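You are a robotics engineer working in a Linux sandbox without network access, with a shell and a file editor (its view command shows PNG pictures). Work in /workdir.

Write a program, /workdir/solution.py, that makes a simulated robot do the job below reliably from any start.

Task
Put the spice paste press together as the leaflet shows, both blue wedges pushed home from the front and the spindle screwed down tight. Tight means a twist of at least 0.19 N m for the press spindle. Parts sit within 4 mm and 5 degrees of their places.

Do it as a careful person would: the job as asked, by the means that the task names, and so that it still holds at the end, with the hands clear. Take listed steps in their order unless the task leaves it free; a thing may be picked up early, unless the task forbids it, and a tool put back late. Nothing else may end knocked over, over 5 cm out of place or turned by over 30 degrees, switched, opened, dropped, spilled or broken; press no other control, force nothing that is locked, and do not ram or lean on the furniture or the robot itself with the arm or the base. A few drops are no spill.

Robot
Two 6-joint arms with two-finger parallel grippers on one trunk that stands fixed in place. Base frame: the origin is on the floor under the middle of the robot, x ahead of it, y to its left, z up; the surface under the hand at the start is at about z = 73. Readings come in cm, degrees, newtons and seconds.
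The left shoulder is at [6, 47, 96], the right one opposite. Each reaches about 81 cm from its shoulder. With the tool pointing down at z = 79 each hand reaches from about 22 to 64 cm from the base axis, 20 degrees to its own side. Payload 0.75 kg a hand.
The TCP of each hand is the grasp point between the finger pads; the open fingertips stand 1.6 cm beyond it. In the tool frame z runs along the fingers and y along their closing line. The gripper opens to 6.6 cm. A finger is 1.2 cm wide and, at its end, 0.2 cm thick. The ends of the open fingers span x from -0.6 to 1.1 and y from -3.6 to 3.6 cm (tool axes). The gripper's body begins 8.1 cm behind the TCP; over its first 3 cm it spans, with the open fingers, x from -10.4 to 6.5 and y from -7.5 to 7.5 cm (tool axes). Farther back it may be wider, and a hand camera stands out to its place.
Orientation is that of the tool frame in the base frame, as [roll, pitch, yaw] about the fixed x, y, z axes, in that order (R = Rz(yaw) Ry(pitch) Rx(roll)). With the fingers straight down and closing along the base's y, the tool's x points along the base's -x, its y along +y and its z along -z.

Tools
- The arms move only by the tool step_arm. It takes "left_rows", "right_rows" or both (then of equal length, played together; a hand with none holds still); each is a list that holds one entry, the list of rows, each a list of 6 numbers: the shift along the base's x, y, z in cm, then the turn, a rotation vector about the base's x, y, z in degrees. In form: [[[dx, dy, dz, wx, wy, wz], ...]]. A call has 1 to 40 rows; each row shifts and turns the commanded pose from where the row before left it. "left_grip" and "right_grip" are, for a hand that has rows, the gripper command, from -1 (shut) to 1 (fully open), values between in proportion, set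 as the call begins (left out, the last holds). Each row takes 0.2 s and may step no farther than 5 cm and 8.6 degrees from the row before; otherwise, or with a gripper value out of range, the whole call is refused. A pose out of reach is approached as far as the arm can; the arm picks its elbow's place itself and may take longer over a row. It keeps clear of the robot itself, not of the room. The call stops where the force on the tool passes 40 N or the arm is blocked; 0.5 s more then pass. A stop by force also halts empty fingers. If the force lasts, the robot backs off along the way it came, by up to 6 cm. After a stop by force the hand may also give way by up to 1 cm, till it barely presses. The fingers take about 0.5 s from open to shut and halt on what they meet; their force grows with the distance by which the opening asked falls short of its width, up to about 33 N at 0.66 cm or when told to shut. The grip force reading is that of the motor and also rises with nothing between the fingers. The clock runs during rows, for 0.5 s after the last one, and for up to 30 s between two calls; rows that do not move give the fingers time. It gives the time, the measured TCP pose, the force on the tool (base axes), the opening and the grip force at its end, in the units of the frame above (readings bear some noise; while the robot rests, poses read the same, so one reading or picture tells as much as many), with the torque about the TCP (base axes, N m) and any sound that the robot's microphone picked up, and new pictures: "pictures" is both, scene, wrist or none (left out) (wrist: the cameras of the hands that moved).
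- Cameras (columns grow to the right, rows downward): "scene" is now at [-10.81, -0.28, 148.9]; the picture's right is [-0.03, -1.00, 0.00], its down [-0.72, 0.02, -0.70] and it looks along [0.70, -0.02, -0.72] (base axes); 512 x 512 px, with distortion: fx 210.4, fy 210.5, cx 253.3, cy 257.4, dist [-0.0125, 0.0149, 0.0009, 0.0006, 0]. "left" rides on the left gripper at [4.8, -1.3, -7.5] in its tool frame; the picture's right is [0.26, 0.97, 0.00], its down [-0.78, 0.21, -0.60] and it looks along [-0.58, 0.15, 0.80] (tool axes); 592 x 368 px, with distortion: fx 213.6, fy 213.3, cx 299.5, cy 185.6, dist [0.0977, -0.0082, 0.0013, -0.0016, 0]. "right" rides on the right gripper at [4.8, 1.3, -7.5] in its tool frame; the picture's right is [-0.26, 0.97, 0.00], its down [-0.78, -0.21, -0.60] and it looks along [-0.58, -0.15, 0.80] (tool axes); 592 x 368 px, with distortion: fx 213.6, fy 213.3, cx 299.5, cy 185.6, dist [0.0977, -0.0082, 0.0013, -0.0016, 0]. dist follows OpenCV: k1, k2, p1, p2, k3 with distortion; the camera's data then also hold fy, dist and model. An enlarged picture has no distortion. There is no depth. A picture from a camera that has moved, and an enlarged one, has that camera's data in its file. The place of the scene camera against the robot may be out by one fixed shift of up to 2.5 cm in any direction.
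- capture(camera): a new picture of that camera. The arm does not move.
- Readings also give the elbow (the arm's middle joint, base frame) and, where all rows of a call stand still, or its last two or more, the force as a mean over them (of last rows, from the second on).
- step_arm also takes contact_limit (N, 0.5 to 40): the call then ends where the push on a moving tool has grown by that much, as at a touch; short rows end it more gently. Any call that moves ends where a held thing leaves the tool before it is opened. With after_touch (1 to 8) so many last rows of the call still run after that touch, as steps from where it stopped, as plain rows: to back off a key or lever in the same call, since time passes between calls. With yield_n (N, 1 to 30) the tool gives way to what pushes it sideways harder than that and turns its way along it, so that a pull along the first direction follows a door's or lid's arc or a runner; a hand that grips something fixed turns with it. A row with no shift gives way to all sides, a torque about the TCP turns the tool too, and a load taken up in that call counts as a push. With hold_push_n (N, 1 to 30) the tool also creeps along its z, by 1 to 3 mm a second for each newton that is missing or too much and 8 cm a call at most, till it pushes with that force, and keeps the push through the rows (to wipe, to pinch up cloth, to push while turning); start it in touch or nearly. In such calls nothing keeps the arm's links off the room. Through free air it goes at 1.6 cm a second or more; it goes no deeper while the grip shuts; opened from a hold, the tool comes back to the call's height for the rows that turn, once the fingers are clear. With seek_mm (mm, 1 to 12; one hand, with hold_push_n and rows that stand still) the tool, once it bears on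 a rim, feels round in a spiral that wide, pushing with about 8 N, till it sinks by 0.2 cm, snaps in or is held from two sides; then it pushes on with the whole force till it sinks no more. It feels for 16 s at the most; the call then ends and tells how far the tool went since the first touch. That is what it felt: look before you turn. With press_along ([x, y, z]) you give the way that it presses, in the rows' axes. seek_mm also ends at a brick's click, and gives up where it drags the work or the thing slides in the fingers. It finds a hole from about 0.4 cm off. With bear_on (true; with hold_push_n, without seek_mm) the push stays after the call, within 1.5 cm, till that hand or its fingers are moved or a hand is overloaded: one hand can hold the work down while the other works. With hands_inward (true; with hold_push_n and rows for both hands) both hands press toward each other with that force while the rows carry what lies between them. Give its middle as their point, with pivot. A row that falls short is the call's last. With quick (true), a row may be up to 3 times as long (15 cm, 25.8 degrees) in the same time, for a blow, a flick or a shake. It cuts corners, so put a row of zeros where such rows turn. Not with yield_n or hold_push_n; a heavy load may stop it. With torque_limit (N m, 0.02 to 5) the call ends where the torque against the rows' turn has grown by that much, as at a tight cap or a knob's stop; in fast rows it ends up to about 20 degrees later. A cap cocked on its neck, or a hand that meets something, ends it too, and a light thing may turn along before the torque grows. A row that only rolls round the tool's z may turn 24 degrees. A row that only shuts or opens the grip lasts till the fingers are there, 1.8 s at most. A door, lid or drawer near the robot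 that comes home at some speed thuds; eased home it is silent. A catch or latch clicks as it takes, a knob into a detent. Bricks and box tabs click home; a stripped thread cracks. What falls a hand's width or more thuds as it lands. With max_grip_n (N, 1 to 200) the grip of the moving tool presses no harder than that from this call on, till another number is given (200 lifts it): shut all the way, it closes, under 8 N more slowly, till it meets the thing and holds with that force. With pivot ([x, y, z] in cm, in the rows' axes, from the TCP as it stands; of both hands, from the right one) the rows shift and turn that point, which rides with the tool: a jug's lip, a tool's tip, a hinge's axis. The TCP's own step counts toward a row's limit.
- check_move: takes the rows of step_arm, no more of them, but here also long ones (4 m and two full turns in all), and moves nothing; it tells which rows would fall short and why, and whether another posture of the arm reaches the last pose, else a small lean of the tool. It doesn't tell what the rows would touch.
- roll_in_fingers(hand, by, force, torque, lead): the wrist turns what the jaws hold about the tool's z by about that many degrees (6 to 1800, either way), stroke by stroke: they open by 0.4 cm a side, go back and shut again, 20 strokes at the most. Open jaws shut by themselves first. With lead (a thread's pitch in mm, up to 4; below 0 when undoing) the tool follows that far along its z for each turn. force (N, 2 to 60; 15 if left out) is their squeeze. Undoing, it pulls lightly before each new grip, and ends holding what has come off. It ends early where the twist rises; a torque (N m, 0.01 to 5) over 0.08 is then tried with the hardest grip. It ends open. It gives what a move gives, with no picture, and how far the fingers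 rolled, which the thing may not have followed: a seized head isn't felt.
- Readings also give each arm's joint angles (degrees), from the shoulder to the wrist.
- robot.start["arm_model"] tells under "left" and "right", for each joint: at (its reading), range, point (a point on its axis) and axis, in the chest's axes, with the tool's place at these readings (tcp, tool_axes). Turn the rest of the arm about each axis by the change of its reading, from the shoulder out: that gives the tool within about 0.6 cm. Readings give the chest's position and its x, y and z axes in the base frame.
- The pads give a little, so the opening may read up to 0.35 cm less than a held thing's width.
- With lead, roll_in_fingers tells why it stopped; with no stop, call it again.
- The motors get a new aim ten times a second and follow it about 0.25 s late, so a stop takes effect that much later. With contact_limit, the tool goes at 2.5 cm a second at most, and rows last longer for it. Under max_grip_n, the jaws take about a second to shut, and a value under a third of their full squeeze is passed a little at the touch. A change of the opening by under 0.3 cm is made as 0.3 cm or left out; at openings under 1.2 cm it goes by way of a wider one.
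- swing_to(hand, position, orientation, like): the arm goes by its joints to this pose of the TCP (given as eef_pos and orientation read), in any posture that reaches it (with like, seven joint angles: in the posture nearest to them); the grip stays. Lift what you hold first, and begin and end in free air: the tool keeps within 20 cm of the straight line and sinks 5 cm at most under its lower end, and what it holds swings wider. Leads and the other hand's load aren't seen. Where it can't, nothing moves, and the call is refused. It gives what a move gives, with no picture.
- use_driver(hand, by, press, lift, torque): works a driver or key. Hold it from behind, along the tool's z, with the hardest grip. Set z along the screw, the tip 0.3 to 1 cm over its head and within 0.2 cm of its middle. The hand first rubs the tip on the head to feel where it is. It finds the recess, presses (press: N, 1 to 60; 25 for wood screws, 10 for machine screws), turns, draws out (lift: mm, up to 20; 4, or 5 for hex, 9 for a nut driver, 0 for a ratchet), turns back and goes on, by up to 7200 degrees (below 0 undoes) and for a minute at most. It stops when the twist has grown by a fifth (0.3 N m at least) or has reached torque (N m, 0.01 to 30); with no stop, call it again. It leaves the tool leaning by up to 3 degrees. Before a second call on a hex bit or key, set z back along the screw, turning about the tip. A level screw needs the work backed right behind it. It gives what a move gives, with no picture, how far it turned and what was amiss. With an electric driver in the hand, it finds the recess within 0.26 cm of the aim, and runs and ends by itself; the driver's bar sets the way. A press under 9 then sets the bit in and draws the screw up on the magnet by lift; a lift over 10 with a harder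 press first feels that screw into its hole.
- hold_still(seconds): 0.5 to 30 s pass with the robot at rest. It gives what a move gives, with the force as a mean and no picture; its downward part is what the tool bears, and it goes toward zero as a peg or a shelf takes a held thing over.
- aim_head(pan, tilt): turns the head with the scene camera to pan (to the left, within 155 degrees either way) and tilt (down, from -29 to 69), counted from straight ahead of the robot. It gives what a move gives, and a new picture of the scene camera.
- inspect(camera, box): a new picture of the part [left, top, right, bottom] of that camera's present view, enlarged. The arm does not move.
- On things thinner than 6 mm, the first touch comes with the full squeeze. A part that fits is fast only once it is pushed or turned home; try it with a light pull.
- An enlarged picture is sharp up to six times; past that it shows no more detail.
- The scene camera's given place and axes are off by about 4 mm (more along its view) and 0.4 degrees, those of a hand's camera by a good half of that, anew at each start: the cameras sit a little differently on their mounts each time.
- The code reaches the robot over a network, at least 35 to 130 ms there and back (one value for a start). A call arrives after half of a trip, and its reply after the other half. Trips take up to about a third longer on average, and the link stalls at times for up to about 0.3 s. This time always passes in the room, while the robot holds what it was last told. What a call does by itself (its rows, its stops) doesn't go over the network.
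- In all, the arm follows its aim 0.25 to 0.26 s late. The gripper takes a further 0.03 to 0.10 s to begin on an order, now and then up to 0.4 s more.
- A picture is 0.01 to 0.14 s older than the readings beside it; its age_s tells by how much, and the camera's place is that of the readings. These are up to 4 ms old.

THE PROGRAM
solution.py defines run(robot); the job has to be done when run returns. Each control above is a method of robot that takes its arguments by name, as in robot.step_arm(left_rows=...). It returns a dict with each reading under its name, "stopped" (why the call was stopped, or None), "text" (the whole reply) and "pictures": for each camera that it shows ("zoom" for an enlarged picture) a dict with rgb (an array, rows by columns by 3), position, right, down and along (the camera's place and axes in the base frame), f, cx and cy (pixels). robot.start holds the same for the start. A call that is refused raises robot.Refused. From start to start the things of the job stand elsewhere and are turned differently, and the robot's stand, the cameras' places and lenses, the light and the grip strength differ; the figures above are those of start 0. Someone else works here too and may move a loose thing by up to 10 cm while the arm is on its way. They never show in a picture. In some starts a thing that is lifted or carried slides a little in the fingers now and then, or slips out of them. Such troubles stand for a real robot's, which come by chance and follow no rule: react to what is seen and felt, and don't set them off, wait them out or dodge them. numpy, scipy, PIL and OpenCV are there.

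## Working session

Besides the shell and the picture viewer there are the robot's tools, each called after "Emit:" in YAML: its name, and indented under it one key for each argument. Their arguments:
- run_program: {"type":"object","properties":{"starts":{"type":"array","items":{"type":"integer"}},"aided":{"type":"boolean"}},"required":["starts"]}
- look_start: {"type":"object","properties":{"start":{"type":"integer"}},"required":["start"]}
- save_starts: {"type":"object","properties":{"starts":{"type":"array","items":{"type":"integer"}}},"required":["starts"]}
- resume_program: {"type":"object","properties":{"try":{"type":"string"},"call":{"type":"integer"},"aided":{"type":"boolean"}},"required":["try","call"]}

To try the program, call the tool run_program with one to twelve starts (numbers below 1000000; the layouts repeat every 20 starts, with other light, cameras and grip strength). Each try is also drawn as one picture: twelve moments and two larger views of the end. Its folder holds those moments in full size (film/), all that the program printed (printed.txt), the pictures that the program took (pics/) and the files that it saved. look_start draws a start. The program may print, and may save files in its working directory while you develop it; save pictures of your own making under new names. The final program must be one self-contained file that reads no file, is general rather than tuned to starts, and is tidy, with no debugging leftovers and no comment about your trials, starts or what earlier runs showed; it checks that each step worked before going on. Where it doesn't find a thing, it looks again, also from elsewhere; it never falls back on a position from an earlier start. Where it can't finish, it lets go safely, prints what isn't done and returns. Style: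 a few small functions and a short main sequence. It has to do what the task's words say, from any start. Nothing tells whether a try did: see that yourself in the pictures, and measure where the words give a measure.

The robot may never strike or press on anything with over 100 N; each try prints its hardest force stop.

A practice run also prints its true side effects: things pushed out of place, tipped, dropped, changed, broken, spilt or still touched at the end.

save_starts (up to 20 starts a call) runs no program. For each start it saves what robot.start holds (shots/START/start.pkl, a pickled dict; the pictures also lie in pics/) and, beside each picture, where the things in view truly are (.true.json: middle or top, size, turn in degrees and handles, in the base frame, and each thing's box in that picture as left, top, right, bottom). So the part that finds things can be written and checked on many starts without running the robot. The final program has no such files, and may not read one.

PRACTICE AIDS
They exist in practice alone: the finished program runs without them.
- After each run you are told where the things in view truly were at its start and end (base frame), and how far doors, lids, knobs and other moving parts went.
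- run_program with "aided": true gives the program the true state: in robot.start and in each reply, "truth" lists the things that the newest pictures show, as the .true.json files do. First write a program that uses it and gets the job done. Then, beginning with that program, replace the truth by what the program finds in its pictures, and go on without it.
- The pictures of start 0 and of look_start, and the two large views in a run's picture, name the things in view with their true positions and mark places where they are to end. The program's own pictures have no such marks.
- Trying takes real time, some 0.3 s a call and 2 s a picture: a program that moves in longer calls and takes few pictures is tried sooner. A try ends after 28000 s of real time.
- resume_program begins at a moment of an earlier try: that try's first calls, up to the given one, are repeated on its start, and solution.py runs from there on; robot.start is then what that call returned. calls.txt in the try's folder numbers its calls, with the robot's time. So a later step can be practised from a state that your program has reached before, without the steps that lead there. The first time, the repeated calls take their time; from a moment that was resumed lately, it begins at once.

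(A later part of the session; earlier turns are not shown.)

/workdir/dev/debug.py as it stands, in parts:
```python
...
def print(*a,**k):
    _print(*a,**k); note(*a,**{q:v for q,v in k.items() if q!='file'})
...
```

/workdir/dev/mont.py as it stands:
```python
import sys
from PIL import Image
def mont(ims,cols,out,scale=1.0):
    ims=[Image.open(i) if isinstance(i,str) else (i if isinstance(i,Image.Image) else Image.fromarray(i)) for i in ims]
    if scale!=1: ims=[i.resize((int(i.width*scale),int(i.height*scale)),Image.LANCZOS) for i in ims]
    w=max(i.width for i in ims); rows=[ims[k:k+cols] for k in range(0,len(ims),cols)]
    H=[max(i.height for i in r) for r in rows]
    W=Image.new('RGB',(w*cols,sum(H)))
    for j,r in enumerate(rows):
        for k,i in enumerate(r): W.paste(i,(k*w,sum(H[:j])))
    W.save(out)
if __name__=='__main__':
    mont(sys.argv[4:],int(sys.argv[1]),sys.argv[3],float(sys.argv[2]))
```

```bash
cd /workdir; cat src/g_job.py dev/t1.py dev/t2.py dev/debug.py dev/build.py dev/offline.py dev/calls.py dev/m.py; ls runs
```

```text
# ---------------------------------------------------------------- the steps

WORKPLACE = at(34, 2.5, TABLE)                          # where both arms reach the press from above


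def approach(cell, arm, thing, G, width):
    """Brings the open fingers around the thing, looking twice on the way."""
    cell.grip({arm: width + 2.2})
    travel(cell, arm, thing.world @ G @ at(z=-FAR))
    for back in (NEAR, 0):
        if agreement(cell.look(arm), [thing]) < GOOD:
            raise Lost(f"the {thing.name} is not where it was")
        cell.reach({arm: thing.world @ G @ at(z=-back)}, within=0.15 + 0.05 * back)


def withdraw(cell, arms, widths):
    """Opens the fingers and draws the hands back along them until they are clear."""
    cell.grip({arm: width + 1.2 for arm, width in zip(arms, widths)})
    cell.reach({arm: arm.hand.world @ at(z=-1.0) for arm in arms}, within=1, tries=1)
    goals = {}
    for arm in arms:
        poses = [arm.hand.world @ at(z=-back) for back in range(4, 13, 2)]
        goals[arm] = max(poses, key=lambda T: min(room(cell, arm, T), 2) + min(arm.slack(T), 0))
    cell.reach(goals, within=1, tries=2)


def slide_base(cell, stations):
    """Slides the base through the stations by both its posts."""
    base, holds = cell.base, {}
    for arm in cell.arms:
        grips = [grip for grip in base.grips if grip[0][1] * arm.shoulder[1] > 0]
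        holds[arm] = choose_grip(cell, base, grips, [arm], {0: [base.world, *stations]})[1:3]
        approach(cell, arm, base, *holds[arm])
    cell.grip({arm: 0 for arm in cell.arms})
    for T in stations:
        cell.reach({arm: T @ G for arm, (G, _) in holds.items()}, within=1.0, tries=3, pace=1.5)
        DEBUG and print("slid", [(step_between(T @ G, arm.hand.world), arm.width) for arm, (G, _) in holds.items()])
    left, right = (apply(arm.hand.world @ inv(G), (0, G[1, 3], 0)) for arm, (G, _) in holds.items())
    across = left - right
    base.put(at(*(left + right)[:2] / 2, TABLE) @ rot(z=np.degrees(np.arctan2(-across[0], across[1]))))
    withdraw(cell, cell.arms, [width for _, width in holds.values()])
    for arm in cell.arms:
        arm.bias = np.zeros(6)
    if cell.locate(base, spread(1, 1, 0, 0, 0, 3)) < GOOD or distance(base.world, stations[-1]) > 3:
        raise Lost("the base did not follow the hands")


def in_hand(arm, T):
    """The tool's pose that puts its load at T."""
    return T @ inv(arm.held.world) @ arm.hand.world


def pick(cell, part):
    ways = {turn: [part.world, at(z=LIFT) @ part.world] + [part.goal(gap, turn) for gap in (0, part.entry, part.entry + 3)]
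            for turn in part.turns}
    arm, G, width, turn = choose_grip(cell, part, part.grips, cell.arms, ways)
    for other in cell.arms:
        if other is not arm:
            park(cell, other)
    approach(cell, arm, part, G, width)
    cell.grip({arm: 0})
    DEBUG and print("closed", arm.width, width)
    if abs(arm.width + 0.1 - width) > 0.4:
        raise Lost(f"the fingers missed the {part.name}")
    arm.held, arm.grasp.local, part.parent, part.local = part, np.eye(4), arm.grasp, inv(G)
    cell.reach({arm: at(z=LIFT) @ arm.hand.world}, within=1, tries=2, pace=1.5)
    cell.look(arm)
    return arm, turn


def offset(part, turn):
    """How far the part is out along its way in, and how far any of it is off that line."""
    T = inv(part.goal(0, turn)) @ part.world
    moved = apply(T, part.shape.corners) - part.shape.corners
    out = moved @ part.way_out
    front = part.shape.corners @ part.way_out < (part.shape.corners @ part.way_out).min() + 0.5
    return out[front].mean(), norm(moved - out[:, None] * part.way_out)[front].max()


def align(cell, arm, gap, turn, within, tries):
    """Holds the load so far before its seat, looking and correcting until it is in line."""
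    part = arm.held
    for _ in range(tries):
        cell.reach({arm: in_hand(arm, part.goal(gap, turn))}, within=0.6 * within, tries=5, pace=1.5)
        cell.look(arm, part.goal(gap)[:3, 3])
        out, off = offset(part, turn)
        DEBUG and note("  align %.2f: out %.2f off %.2f" % (gap, out, off), twist(inv(part.goal(gap, turn)) @ part.world))
        if off < within and abs(out - gap) < 2 * within + 0.1:
            break


def insert(cell, arm, turn):
    part = arm.held
    gaps = np.arange(part.entry + 2.5, 16)
    tight = [gap for gap in gaps if room(cell, arm, in_hand(arm, part.goal(gap, turn))) < 1.6]
    top = max(tight, default=gaps[0] - 1) + 1
    travel(cell, arm, in_hand(arm, part.goal(top, turn)))
    cell.look(arm, part.goal(top)[:3, 3])
    for gap in np.linspace(top, part.entry + 1.5, int((top - part.entry) / 5) + 2)[:-1]:
        align(cell, arm, gap, turn, 0.35, 3)
    align(cell, arm, part.entry + 1.2, turn, 0.2, 2)
    for attempt in range(6):
        align(cell, arm, part.entry + 0.35, turn, 0.07, 4)
        cell.move({arm: in_hand(arm, part.goal(part.entry - 0.8, turn))}, pace=0.4, touching=True)
        cell.look(arm, part.goal()[:3, 3])
        out, off = offset(part, turn)
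        DEBUG and print("  peck: out %.2f off %.2f" % (out, off), twist(inv(part.goal(0, turn)) @ part.world))
        if out < part.entry - 0.3:
            break
    else:
        raise Failed(f"the {part.name} did not go in")
    cell.move({arm: in_hand(arm, part.goal(-0.5, turn))}, pace=0.6, touching=True)
    cell.look(arm, part.goal()[:3, 3])
    DEBUG and print("  home: out %.2f off %.2f" % offset(part, turn), twist(inv(part.goal(0, turn)) @ part.world))


def mount(cell, part):
    arm, turn = pick(cell, part)
    DEBUG and checkpoint(cell, "picked " + part.name)
    insert(cell, arm, turn)
    part.put(part.goal(), part.host)
    arm.held = None
    withdraw(cell, [arm], [arm.width])
    cell.look(arm, part.goal()[:3, 3])
    DEBUG and print("  left: out %.2f off %.2f" % offset(part, 0))


def recover(cell):
    """Takes the hands out of the way, with what they still hold, and looks where everything is."""
    for arm in cell.arms:
        if arm.held and arm.width < 0.1:
            arm.held.put(arm.held.world)
            cell.things.remove(arm.held)
            arm.held = None
        if not arm.held and room(cell, arm, arm.hand.world) < 2:
            withdraw(cell, [arm], [arm.width])
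    for arm in cell.arms:
        park(cell, arm)
    cell.review()


def persist(cell, step, *arguments):
    """Does a step; where it goes wrong, looks again and starts it anew."""
    for attempt in range(6):
        try:
            if attempt:
                recover(cell)
            return step(cell, *arguments)
        except Lost as trouble:
            print("Looking again:", trouble)
    raise Failed("it went wrong again and again")
@guarded
def run(robot,spy):
    cell=spy[0]=Cell(Spy(robot))
    for arm in cell.arms: park(cell,arm); cell.calibrate(arm)
    cell.survey(); print()
    cell.home=cell.base.world
    checkpoint(cell,'surveyed')
    slide_base(cell,[at(WORKPLACE[0,3],cell.home[1,3],TABLE),WORKPLACE])
    print(twist(cell.base.world))
    checkpoint(cell,'slid')
    for part in cell.parts[:9]:
        mount(cell,part); checkpoint(cell,'mounted '+part.name)
def show(cell,arm,tag,part):
    r=cell.robot.last
    cell.look(arm, part.goal()[:3,3])
    print(tag,twist(inv(part.goal())@part.world),'F',np.array(r.get(arm.side+'_force',0)),'base',twist(cell.base.world)[[0,1,5]],arm.width)
def where(cell,part):
    best=max(((best_fit([pic],[t],cell.robot_bodies()+[x for x in cell.things if x is not part],t,spread(.2,.2,.5,3,3,10)),t.world) for pic in [cell.close_up(part.world[:3,3])] for a in (0,20,40) for t in [Body('s',part.shape,part.world@rot(z=a))]),key=lambda r:r[0])
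    part.put(best[1],part.host); print('spindle',round(best[0],2),twist(inv(part.goal())@part.world))
@guarded
def run(robot,spy):
    cell=spy[0]=restore(robot,'/workdir/runs/022_start0/cp0163.pkl')
    part=cell.parts[10]; arm=cell.arms[0]
    cell.move({arm:arm.hand.world},touching=True)
    part.put(part.world,part.host); arm.held=None
    withdraw(cell,[arm],[arm.width])
    part=cell.parts[11]; part.seat=at(z=0.45); part.entry=1.85
    arm,turn=pick(cell,part)
    insert(cell,arm,turn)
    cell.move({arm:arm.hand.world},touching=True)
    part.put(part.goal(0,turn),part.host); arm.held=None
    withdraw(cell,[arm],[arm.width]); park(cell,arm); where(cell,part)
    checkpoint(cell,'in')
    part.seat=part.local
    for k in range(3):
        arm,G,width,_=choose_grip(cell,part,[((0,0,6.4),rot(z=a)[:3,0],4.8) for a in range(0,180,15)],cell.arms,{0:[part.world]})
        G=G@at(x=PAD)
        approach(cell,arm,part,G,width); print(arm.joints,arm.reported[:3,3])
        r=cell.read(cell.robot.roll_in_fingers(hand=arm.side,by=360,force=20,torque=0.26,lead=2.5)); print([l for l in r['text'].split('\n') if not l.startswith(('right','chest','head'))])
        arm.command=arm.joints+arm.bias
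        withdraw(cell,[arm],[4.8]); park(cell,arm); where(cell,part); part.seat=part.local


# ================= DEV ONLY
import pickle, time, traceback, os, sys
np.set_printoptions(precision=2,suppress=True,linewidth=200)
_print=print
def note(*a,**k):
    with open('log.txt','a') as f: _print(*a,**k,file=f)
def print(*a,**k):
    _print(*a,**k); note(*a,**{q:v for q,v in k.items() if q!='file'})
SPENT={}
class Spy:
    def __init__(s,robot,n=0): s.r=robot; s.start=robot.start; s.n=n; s.Refused=robot.Refused; s.truth=None; s.calls=[]; s.last=robot.start
    def __getattr__(s,name):
        f=getattr(s.r,name)
        def g(**k):
            t=time.time(); r=f(**k); s.n+=1; SPENT[name]=SPENT.get(name,0)+time.time()-t
            if r.get('truth'): s.truth=r['truth']
            s.calls.append((s.n,name,k,{a:b for a,b in r.items() if a!='pictures'}))
            if r['stopped'] or 'out of reach' in r['text'] or 'sound' in r['text'] or 'heard' in r['text']: print(f'   !! call {s.n} {name}',r['stopped'],[l for l in r['text'].split('\n') if not l.startswith(('left_','right_','chest','head','time','left joints','right joints'))])
            s.last=r
            return r
        return g
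def arm_text(arm,G,width,way): return f'{arm.side} at {G[:3,3]} x {G[:3,0]} z {G[:3,2]} turn {way}'
LOOKS=[0]
def _log(self,arm,pictures,found,before,cov):
    LOOKS[0]+=1
    st=[t for t in self.things if t is not arm.held]
    txt=f'    look@{self.robot.n} {arm.side[0]} '
    for p in pictures:
        f=[e for e in found if e.picture is p]
        txt+=f'[{agreement(f,st):.2f}/{sum(len(e.points) for e in f if e.body is not arm.held)}'+(f' held {agreement(f,[arm.held]):.2f}/{sum(len(e.points) for e in f if e.body is arm.held)}' if arm.held else '')+'] '
    txt+=f'd{twist(inv(before[arm.hand])@arm.hand.local)} s{np.sqrt(np.diag(cov))[[0,3]]}'
    if arm.held: txt+=f' grasp{twist(arm.grasp.local)}'
    note(txt)
    ims=[draw(p,found,1.5 if k==0 else 552/p.extent[1]) for k,p in enumerate(pictures)]
    h=min(i.shape[0] for i in ims)
    cv2.imwrite(f'look{self.robot.n:04d}.jpg',np.hstack([i[:h] for i in ims])[:,:,::-1])
    CAL.append((arm.side,arm.joints,arm.reported,arm.hand.local,agreement(found)))
CAL=[]
Cell.log=_log
def _plain(cell):
    bodies=[cell.base,*cell.parts,*cell.boards,*[b for a in cell.arms for b in (a.grasp,a.hand,a.camera)]]
    ix=lambda b: None if b is None else bodies.index(b)
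    return dict(n=cell.robot.n,poses=[(b.local,ix(b.parent)) for b in bodies],fix=[(t.local,ix(t.parent),[(s.corners,s.colour,s.radius) for s in t.shape.solids]) for t in cell.fixtures],
      known=[ix(t) for t in cell.things if t.name!='fixture'],arms=[(a.errors,a.cov,a.command,a.bias,a.learnt_at,ix(a.held)) for a in cell.arms],
      head=cell.head.local,wide=dict(rgb=cell.wide.rgb.astype(np.uint8),f=cell.wide.focus[0],fy=cell.wide.focus[1],cx=cell.wide.centre[0],cy=cell.wide.centre[1],dist=cell.wide.dist),tc=cell.table_colour,
      back=cell.limits[-1].shape.corners[:,0].min(),home=getattr(cell,'home',None),start={'arm_model':cell.robot.start['arm_model'],'pictures':{k:{a:b for a,b in v.items() if a!='rgb'} for k,v in cell.robot.start['pictures'].items()}})
def checkpoint(cell,name):
    print(f'== {name}: call {cell.robot.n} t={time.time()-T0:.0f}s')
    pickle.dump(_plain(cell),open(f'cp{cell.robot.n:04d}.pkl','wb'))
def restore(robot,path):
    d=pickle.load(open(path,'rb')); spy=Spy(robot,d['n'])
    spy.start={**robot.start,**d['start']}
    if 'left_eef_pos' not in spy.start:
        spy.start={**spy.step_arm(left_rows=[[[0]*6]]),**d['start']}
    cell=Cell(spy)
    bodies=[cell.base,*cell.parts,*cell.boards,*[b for a in cell.arms for b in (a.grasp,a.hand,a.camera)]]
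    for b,(T,p) in zip(bodies,d['poses']): b.local,b.parent=T,None if p is None else bodies[p]
    cell.fixtures=[Body('fixture',Shape([Solid(*s) for s in S]),T,bodies[p]) for T,p,S in d['fix']]
    cell.things=[bodies[i] for i in d['known']]+cell.fixtures
    for a,v in zip(cell.arms,d['arms']):
        a.errors,a.cov,a.command,a.bias,a.learnt_at=v[:5]; a.held=None if v[5] is None else bodies[v[5]]; a.read(spy.start)
    cell.head=Body('head',local=d['head']); cell.wide=Picture(d['wide'],cell.head); cell.table_colour=d['tc']; cell.home=d['home']
    cell.limits.append(Body('back',Shape([box((d['back'],150),150,(0,200))],pitch=50)))
    return cell
T0=time.time()
def guarded(main):
    def run(robot):
        spy=[None]
        try: main(robot,spy)
        except Exception: traceback.print_exc(file=sys.stdout)
        if spy[0] is not None: pickle.dump((spy[0].robot.calls,CAL),open('calls.pkl','wb'))
        print('real time',round(time.time()-T0),{k:round(v) for k,v in SPENT.items()})
    return run
import glob,sys,re
src=''.join(open(f).read() for f in sorted(glob.glob('/workdir/src/*.py')))
if len(sys.argv)>1:
    src+='\n\n'+open('/workdir/dev/draw.py').read()+open('/workdir/dev/debug.py').read()+open(sys.argv[1]).read()
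else:
    src=re.sub(r'^ *DEBUG and .*\n','',src,flags=re.M)
open('/workdir/solution.py','w').write(src); compile(src,'s','exec'); print(len(src.split('\n')),'lines')
exec(open('/workdir/dev/lib.py').read())
exec(open('/workdir/dev/debug.py').read().replace("open('log.txt','a')","open('/dev/null','a')"))
def loadpic(path):
    d=json.load(open(path[:-4]+'.json')); d['rgb']=cv2.imread(path)[:,:,::-1]; return d
class Fake:
    Refused=Exception
    def __init__(s,start): s.start=start
def reading(run,n):
    for k,name,a,r in pickle.load(open(f'/workdir/runs/{run}/calls.pkl','rb'))[0][::-1]:
        if k<=n and 'left_eef_pos' in r: return r
def cell_at(cp,run,n): return restore(Fake(reading(run,n)),cp)
def pic_of(run,n,kind):
    """the picture that call n took"""
    calls=[l.split() for l in open(f'/workdir/runs/{run}/calls.txt')]
    names={'left':'capture','right':'capture','zoom':'inspect'}
    later=sum(1 for c in calls if c[3]==names[kind] and int(c[0])>n)
    fs=sorted([f for f in glob.glob(f'/workdir/runs/{run}/pics/*.png') if (('zoom' in f)==(kind=='zoom')) and 'scene' not in f],key=lambda f:int(os.path.basename(f).split('_')[0]))
    return loadpic(fs[-1-later])
import pickle,sys,numpy as np
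np.set_printoptions(precision=2,suppress=True,linewidth=200)
d=pickle.load(open(f'/workdir/runs/{sys.argv[1]}/calls.pkl','rb'))[0]
a,b=int(sys.argv[2]),int(sys.argv[3]); 
for n,name,k,r in d:
    if a<=n<=b:
        if name in('capture','inspect'): continue
        for s in ('left','right'):
            if s+'_rows' in k or k.get('hand')==s:
                rows=np.array(k[s+'_rows'][0]) if s+'_rows' in k else np.zeros((1,6))
                print(n,name[:5],s[0],len(rows),rows.sum(0),{a:(round(b,2) if isinstance(b,float) else b) for a,b in k.items() if 'rows' not in a},'->',np.array(r[s+'_eef_pos']),np.array(r[s+'_orientation']),'F',np.array(r[s+'_force']),'w',r[s+'_width'],r['stopped'] or '')
import cv2,sys,numpy as np
ims=[cv2.imread(f'/workdir/runs/{sys.argv[1]}/look{int(n):04d}.jpg') for n in sys.argv[2:]]
w=max(i.shape[1] for i in ims)
cv2.imwrite('/tmp/a.jpg',np.vstack([np.pad(i,((0,0),(0,w-i.shape[1]),(0,0))) for i in ims]))
002_start1
003_start0
004_start0
004_start1
004_start2
004_start3
004_start4
004_start5
004_start6
004_start7
004_start8
004_start9
005_start0
006_start0
007_start12
008_start12
009_start0
009_start4
009_start9
010_start0
010_start4
011_start0
012_start0
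013_start0
014_start0
015_start0
016_start0
017_start0
018_start0
019_start0
020_start0
021_start0
022_start0
023_start0
024_start0
025_start0
026_start0
```

View /workdir/start0/pics/000_scene.png

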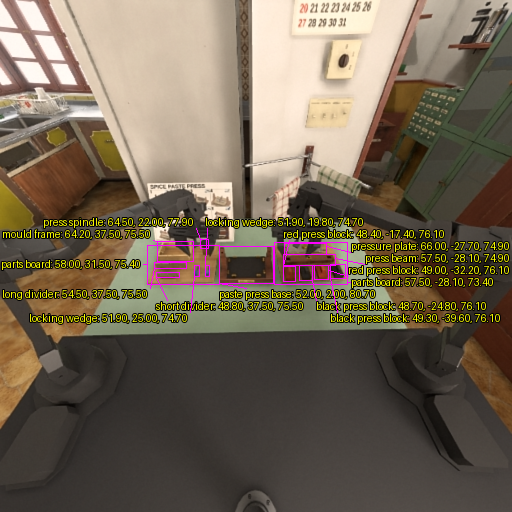

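```bash
cd /workdir; ls runs/026_start0 | grep -v look | head -20; tail -22 runs/026_start0/printed.txt | cut -c1-420; python3 - <<'E'
import pickle
d=pickle.load(open('/workdir/runs/026_start0/calls.pkl','rb'))[0]
for n,name,k,r in d:
    if name=='roll_in_fingers': print(n,k,{a:b for a,b in r.items() if a!='text' and not a.startswith(('right','chest','head'))})
E
cat dev/lib.py dev/draw.py
```

```text
calls.pkl
calls.txt
cp0234.pkl
film
film.png
log.txt
pics
printed.txt
solution.py
grip spindle left at [0.3  0.   6.58] x [-0.87  0.   -0.5 ] z [ 0.5   0.   -0.87] turn 0 cost 0.60
closed 4.7 4.8
  peck: out 1.12 off 0.04 [-0.03 -0.02  1.12 -0.61  1.35 -0.02]
  home: out 0.05 off 0.03 [ 0.   -0.02  0.05 -0.09 -0.05 -1.  ]
spindle 0.77 [ 0.02  0.02 -0.02  0.42  0.2  -0.53]
== in: call 234 t=102s
grip spindle left at [ 0.   -0.35  6.4 ] x [0. 1. 0.] z [ 0.  0. -1.] turn 0 cost 0.01
[-58.11  36.48  64.62  -0.6   81.01  27.67] [32.9   3.34 90.85]
   !! call 243 roll_in_fingers the arm has no room for the strokes ['fingers rolled: 142.0', 'strokes: 5', 'stopped: the arm has no room for the strokes']
['time: 348.7', 'left_eef_pos: [32.94, 3.17, 90.41]', 'left_orientation: [-179.3, 2.3, -45.2]', 'left_force: [0.0, 2.2, 3.7]', 'left_wrist_torque: [-0.1, 0.09, 0.09]', 'left_width: 4.33', 'left_gripper_force: 18.6', 'left_joint angles: [58.5, 37.2, 0.0, 64.2, -0.1, 81.0, -166.8]', 'left_elbow: [18.0, 27.49, 116.32]', 'fingers rolled: 142.0', 'strokes: 5', 'stopped: the arm has no room for the strokes']
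spindle 0.77 [-0.04 -0.06 -0.17 -0.39 -0.03 39.79]
grip spindle left at [ 0.   -0.35  6.4 ] x [0. 1. 0.] z [ 0.  0. -1.] turn 0 cost 0.00
[-58.03  35.8   65.74  -0.38  79.71 -12.06] [33.03  3.41 90.88]
['time: 442.0', 'left_eef_pos: [32.98, 3.24, 89.81]', 'left_orientation: [-178.7, 1.1, -26.5]', 'left_force: [0.1, 0.4, 0.0]', 'left_mean force: [0.32, 0.31, 0.69]', 'left_wrist_torque: [-0.26, -0.04, 0.03]', 'left_width: 6.6', 'left_gripper_force: 0.1', 'left_joint angles: [58.5, 36.8, 0.0, 66.1, -0.6, 78.7, -147.9]', 'left_elbow: [17.9, 27.61, 116.49]', 'fingers rolled: 347.0', 'strokes: 5']
spindle 0.74 [-0.01 -0.05 -0.19  0.66  0.07 15.32]
grip spindle left at [ 0.   -0.35  6.4 ] x [0. 1. 0.] z [ 0.  0. -1.] turn 0 cost 0.02
[-57.77  36.62  64.9   -1.32  80.18 -26.53] [33.03  3.24 90.58]
['time: 520.0', 'left_eef_pos: [32.99, 3.32, 90.44]', 'left_orientation: [-179.4, 2.1, -10.3]', 'left_force: [5.0, -6.5, 2.8]', 'left_mean force: [4.79, -7.77, 2.37]', 'left_wrist_torque: [0.14, 0.15, 0.02]', 'left_width: 6.57', 'left_gripper_force: 0.0', 'left_joint angles: [57.8, 36.5, 0.0, 65.3, 1.1, 80.0, -132.8]', 'left_elbow: [18.01, 27.82, 116.6]', 'fingers rolled: 360.0', 'strokes: 6']
spindle 0.77 [ 0.05  0.14 -0.31 -0.15  0.72 62.77]
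real time 371 {'step_arm': 161, 'capture': 10, 'inspect': 7, 'roll_in_fingers': 180}
243 {'hand': 'left', 'by': 360, 'force': 20, 'torque': 0.26, 'lead': 2.5} {'stopped': 'the arm has no room for the strokes', 'time': 348.7, 'left_eef_pos': [32.94, 3.17, 90.41], 'left_orientation': [-179.3, 2.3, -45.2], 'left_force': [0.0, 2.2, 3.7], 'left_wrist_torque': [-0.1, 0.09, 0.09], 'left_width': 4.33, 'left_gripper_force': 18.6, 'left_joint angles': [58.5, 37.2, 0.0, 64.2, -0.1, 81.0, -166.8], 'left_elbow': [18.0, 27.49, 116.32], 'fingers rolled': 142.0, 'strokes': 5}
261 {'hand': 'left', 'by': 360, 'force': 20, 'torque': 0.26, 'lead': 2.5} {'stopped': None, 'time': 442.0, 'left_eef_pos': [32.98, 3.24, 89.81], 'left_orientation': [-178.7, 1.1, -26.5], 'left_force': [0.1, 0.4, 0.0], 'left_mean force': [0.32, 0.31, 0.69], 'left_wrist_torque': [-0.26, -0.04, 0.03], 'left_width': 6.6, 'left_gripper_force': 0.1, 'left_joint angles': [58.5, 36.8, 0.0, 66.1, -0.6, 78.7, -147.9], 'left_elbow': [17.9, 27.61, 116.49], 'fingers rolled': 347.0, 'strokes': 5}
280 {'hand': 'left', 'by': 360, 'force': 20, 'torque': 0.26, 'lead': 2.5} {'stopped': None, 'time': 520.0, 'left_eef_pos': [32.99, 3.32, 90.44], 'left_orientation': [-179.4, 2.1, -10.3], 'left_force': [5.0, -6.5, 2.8], 'left_mean force': [4.79, -7.77, 2.37], 'left_wrist_torque': [0.14, 0.15, 0.02], 'left_width': 6.57, 'left_gripper_force': 0.0, 'left_joint angles': [57.8, 36.5, 0.0, 65.3, 1.1, 80.0, -132.8], 'left_elbow': [18.01, 27.82, 116.6], 'fingers rolled': 360.0, 'strokes': 6}
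import sys,pickle,json,time,glob,os
sys.path.insert(0,'/workdir/dev')
for f in sorted(glob.glob('/workdir/src/*.py')): exec(compile(open(f).read(),f,'exec'))
from mont import mont
np.set_printoptions(precision=2,suppress=True,linewidth=170)
exec(open('/workdir/dev/draw.py').read())
def draw(pic,edges,scale=2,rgb=None,gamma=0.8):
    im=(np.clip((pic.rgb if rgb is None else rgb)/255.,0,1)**gamma*255).astype(np.uint8)
    im=cv2.resize(im,None,fx=scale,fy=scale,interpolation=cv2.INTER_CUBIC)
    for e in edges:
        if e.picture is not pic or not len(e.points): continue
        uv=pic.project(apply(e.body.world,e.points))
        w=e.misses(0.8)[1] if hasattr(e,'offsets') else np.ones(len(uv))
        for p,k in zip((uv+0.5)*scale-0.5,w):
            cv2.circle(im,(int(p[0]*8),int(p[1]*8)),7,(0,255,0) if k>0.5 else (255,0,255),-1,cv2.LINE_AA,3)
    return im
NAMES={'paste press base':('base',90),'mould frame':('frame',90),'long divider':('long',90),'short divider':('short',0),'red press block':('red',90),'black press block':('black',90),'pressure plate':('plate',90),'press beam':('beam',90),'locking wedge':('wedge',90),'press spindle':('spindle',90),'parts board':('board',90)}
DEBUG=True
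```

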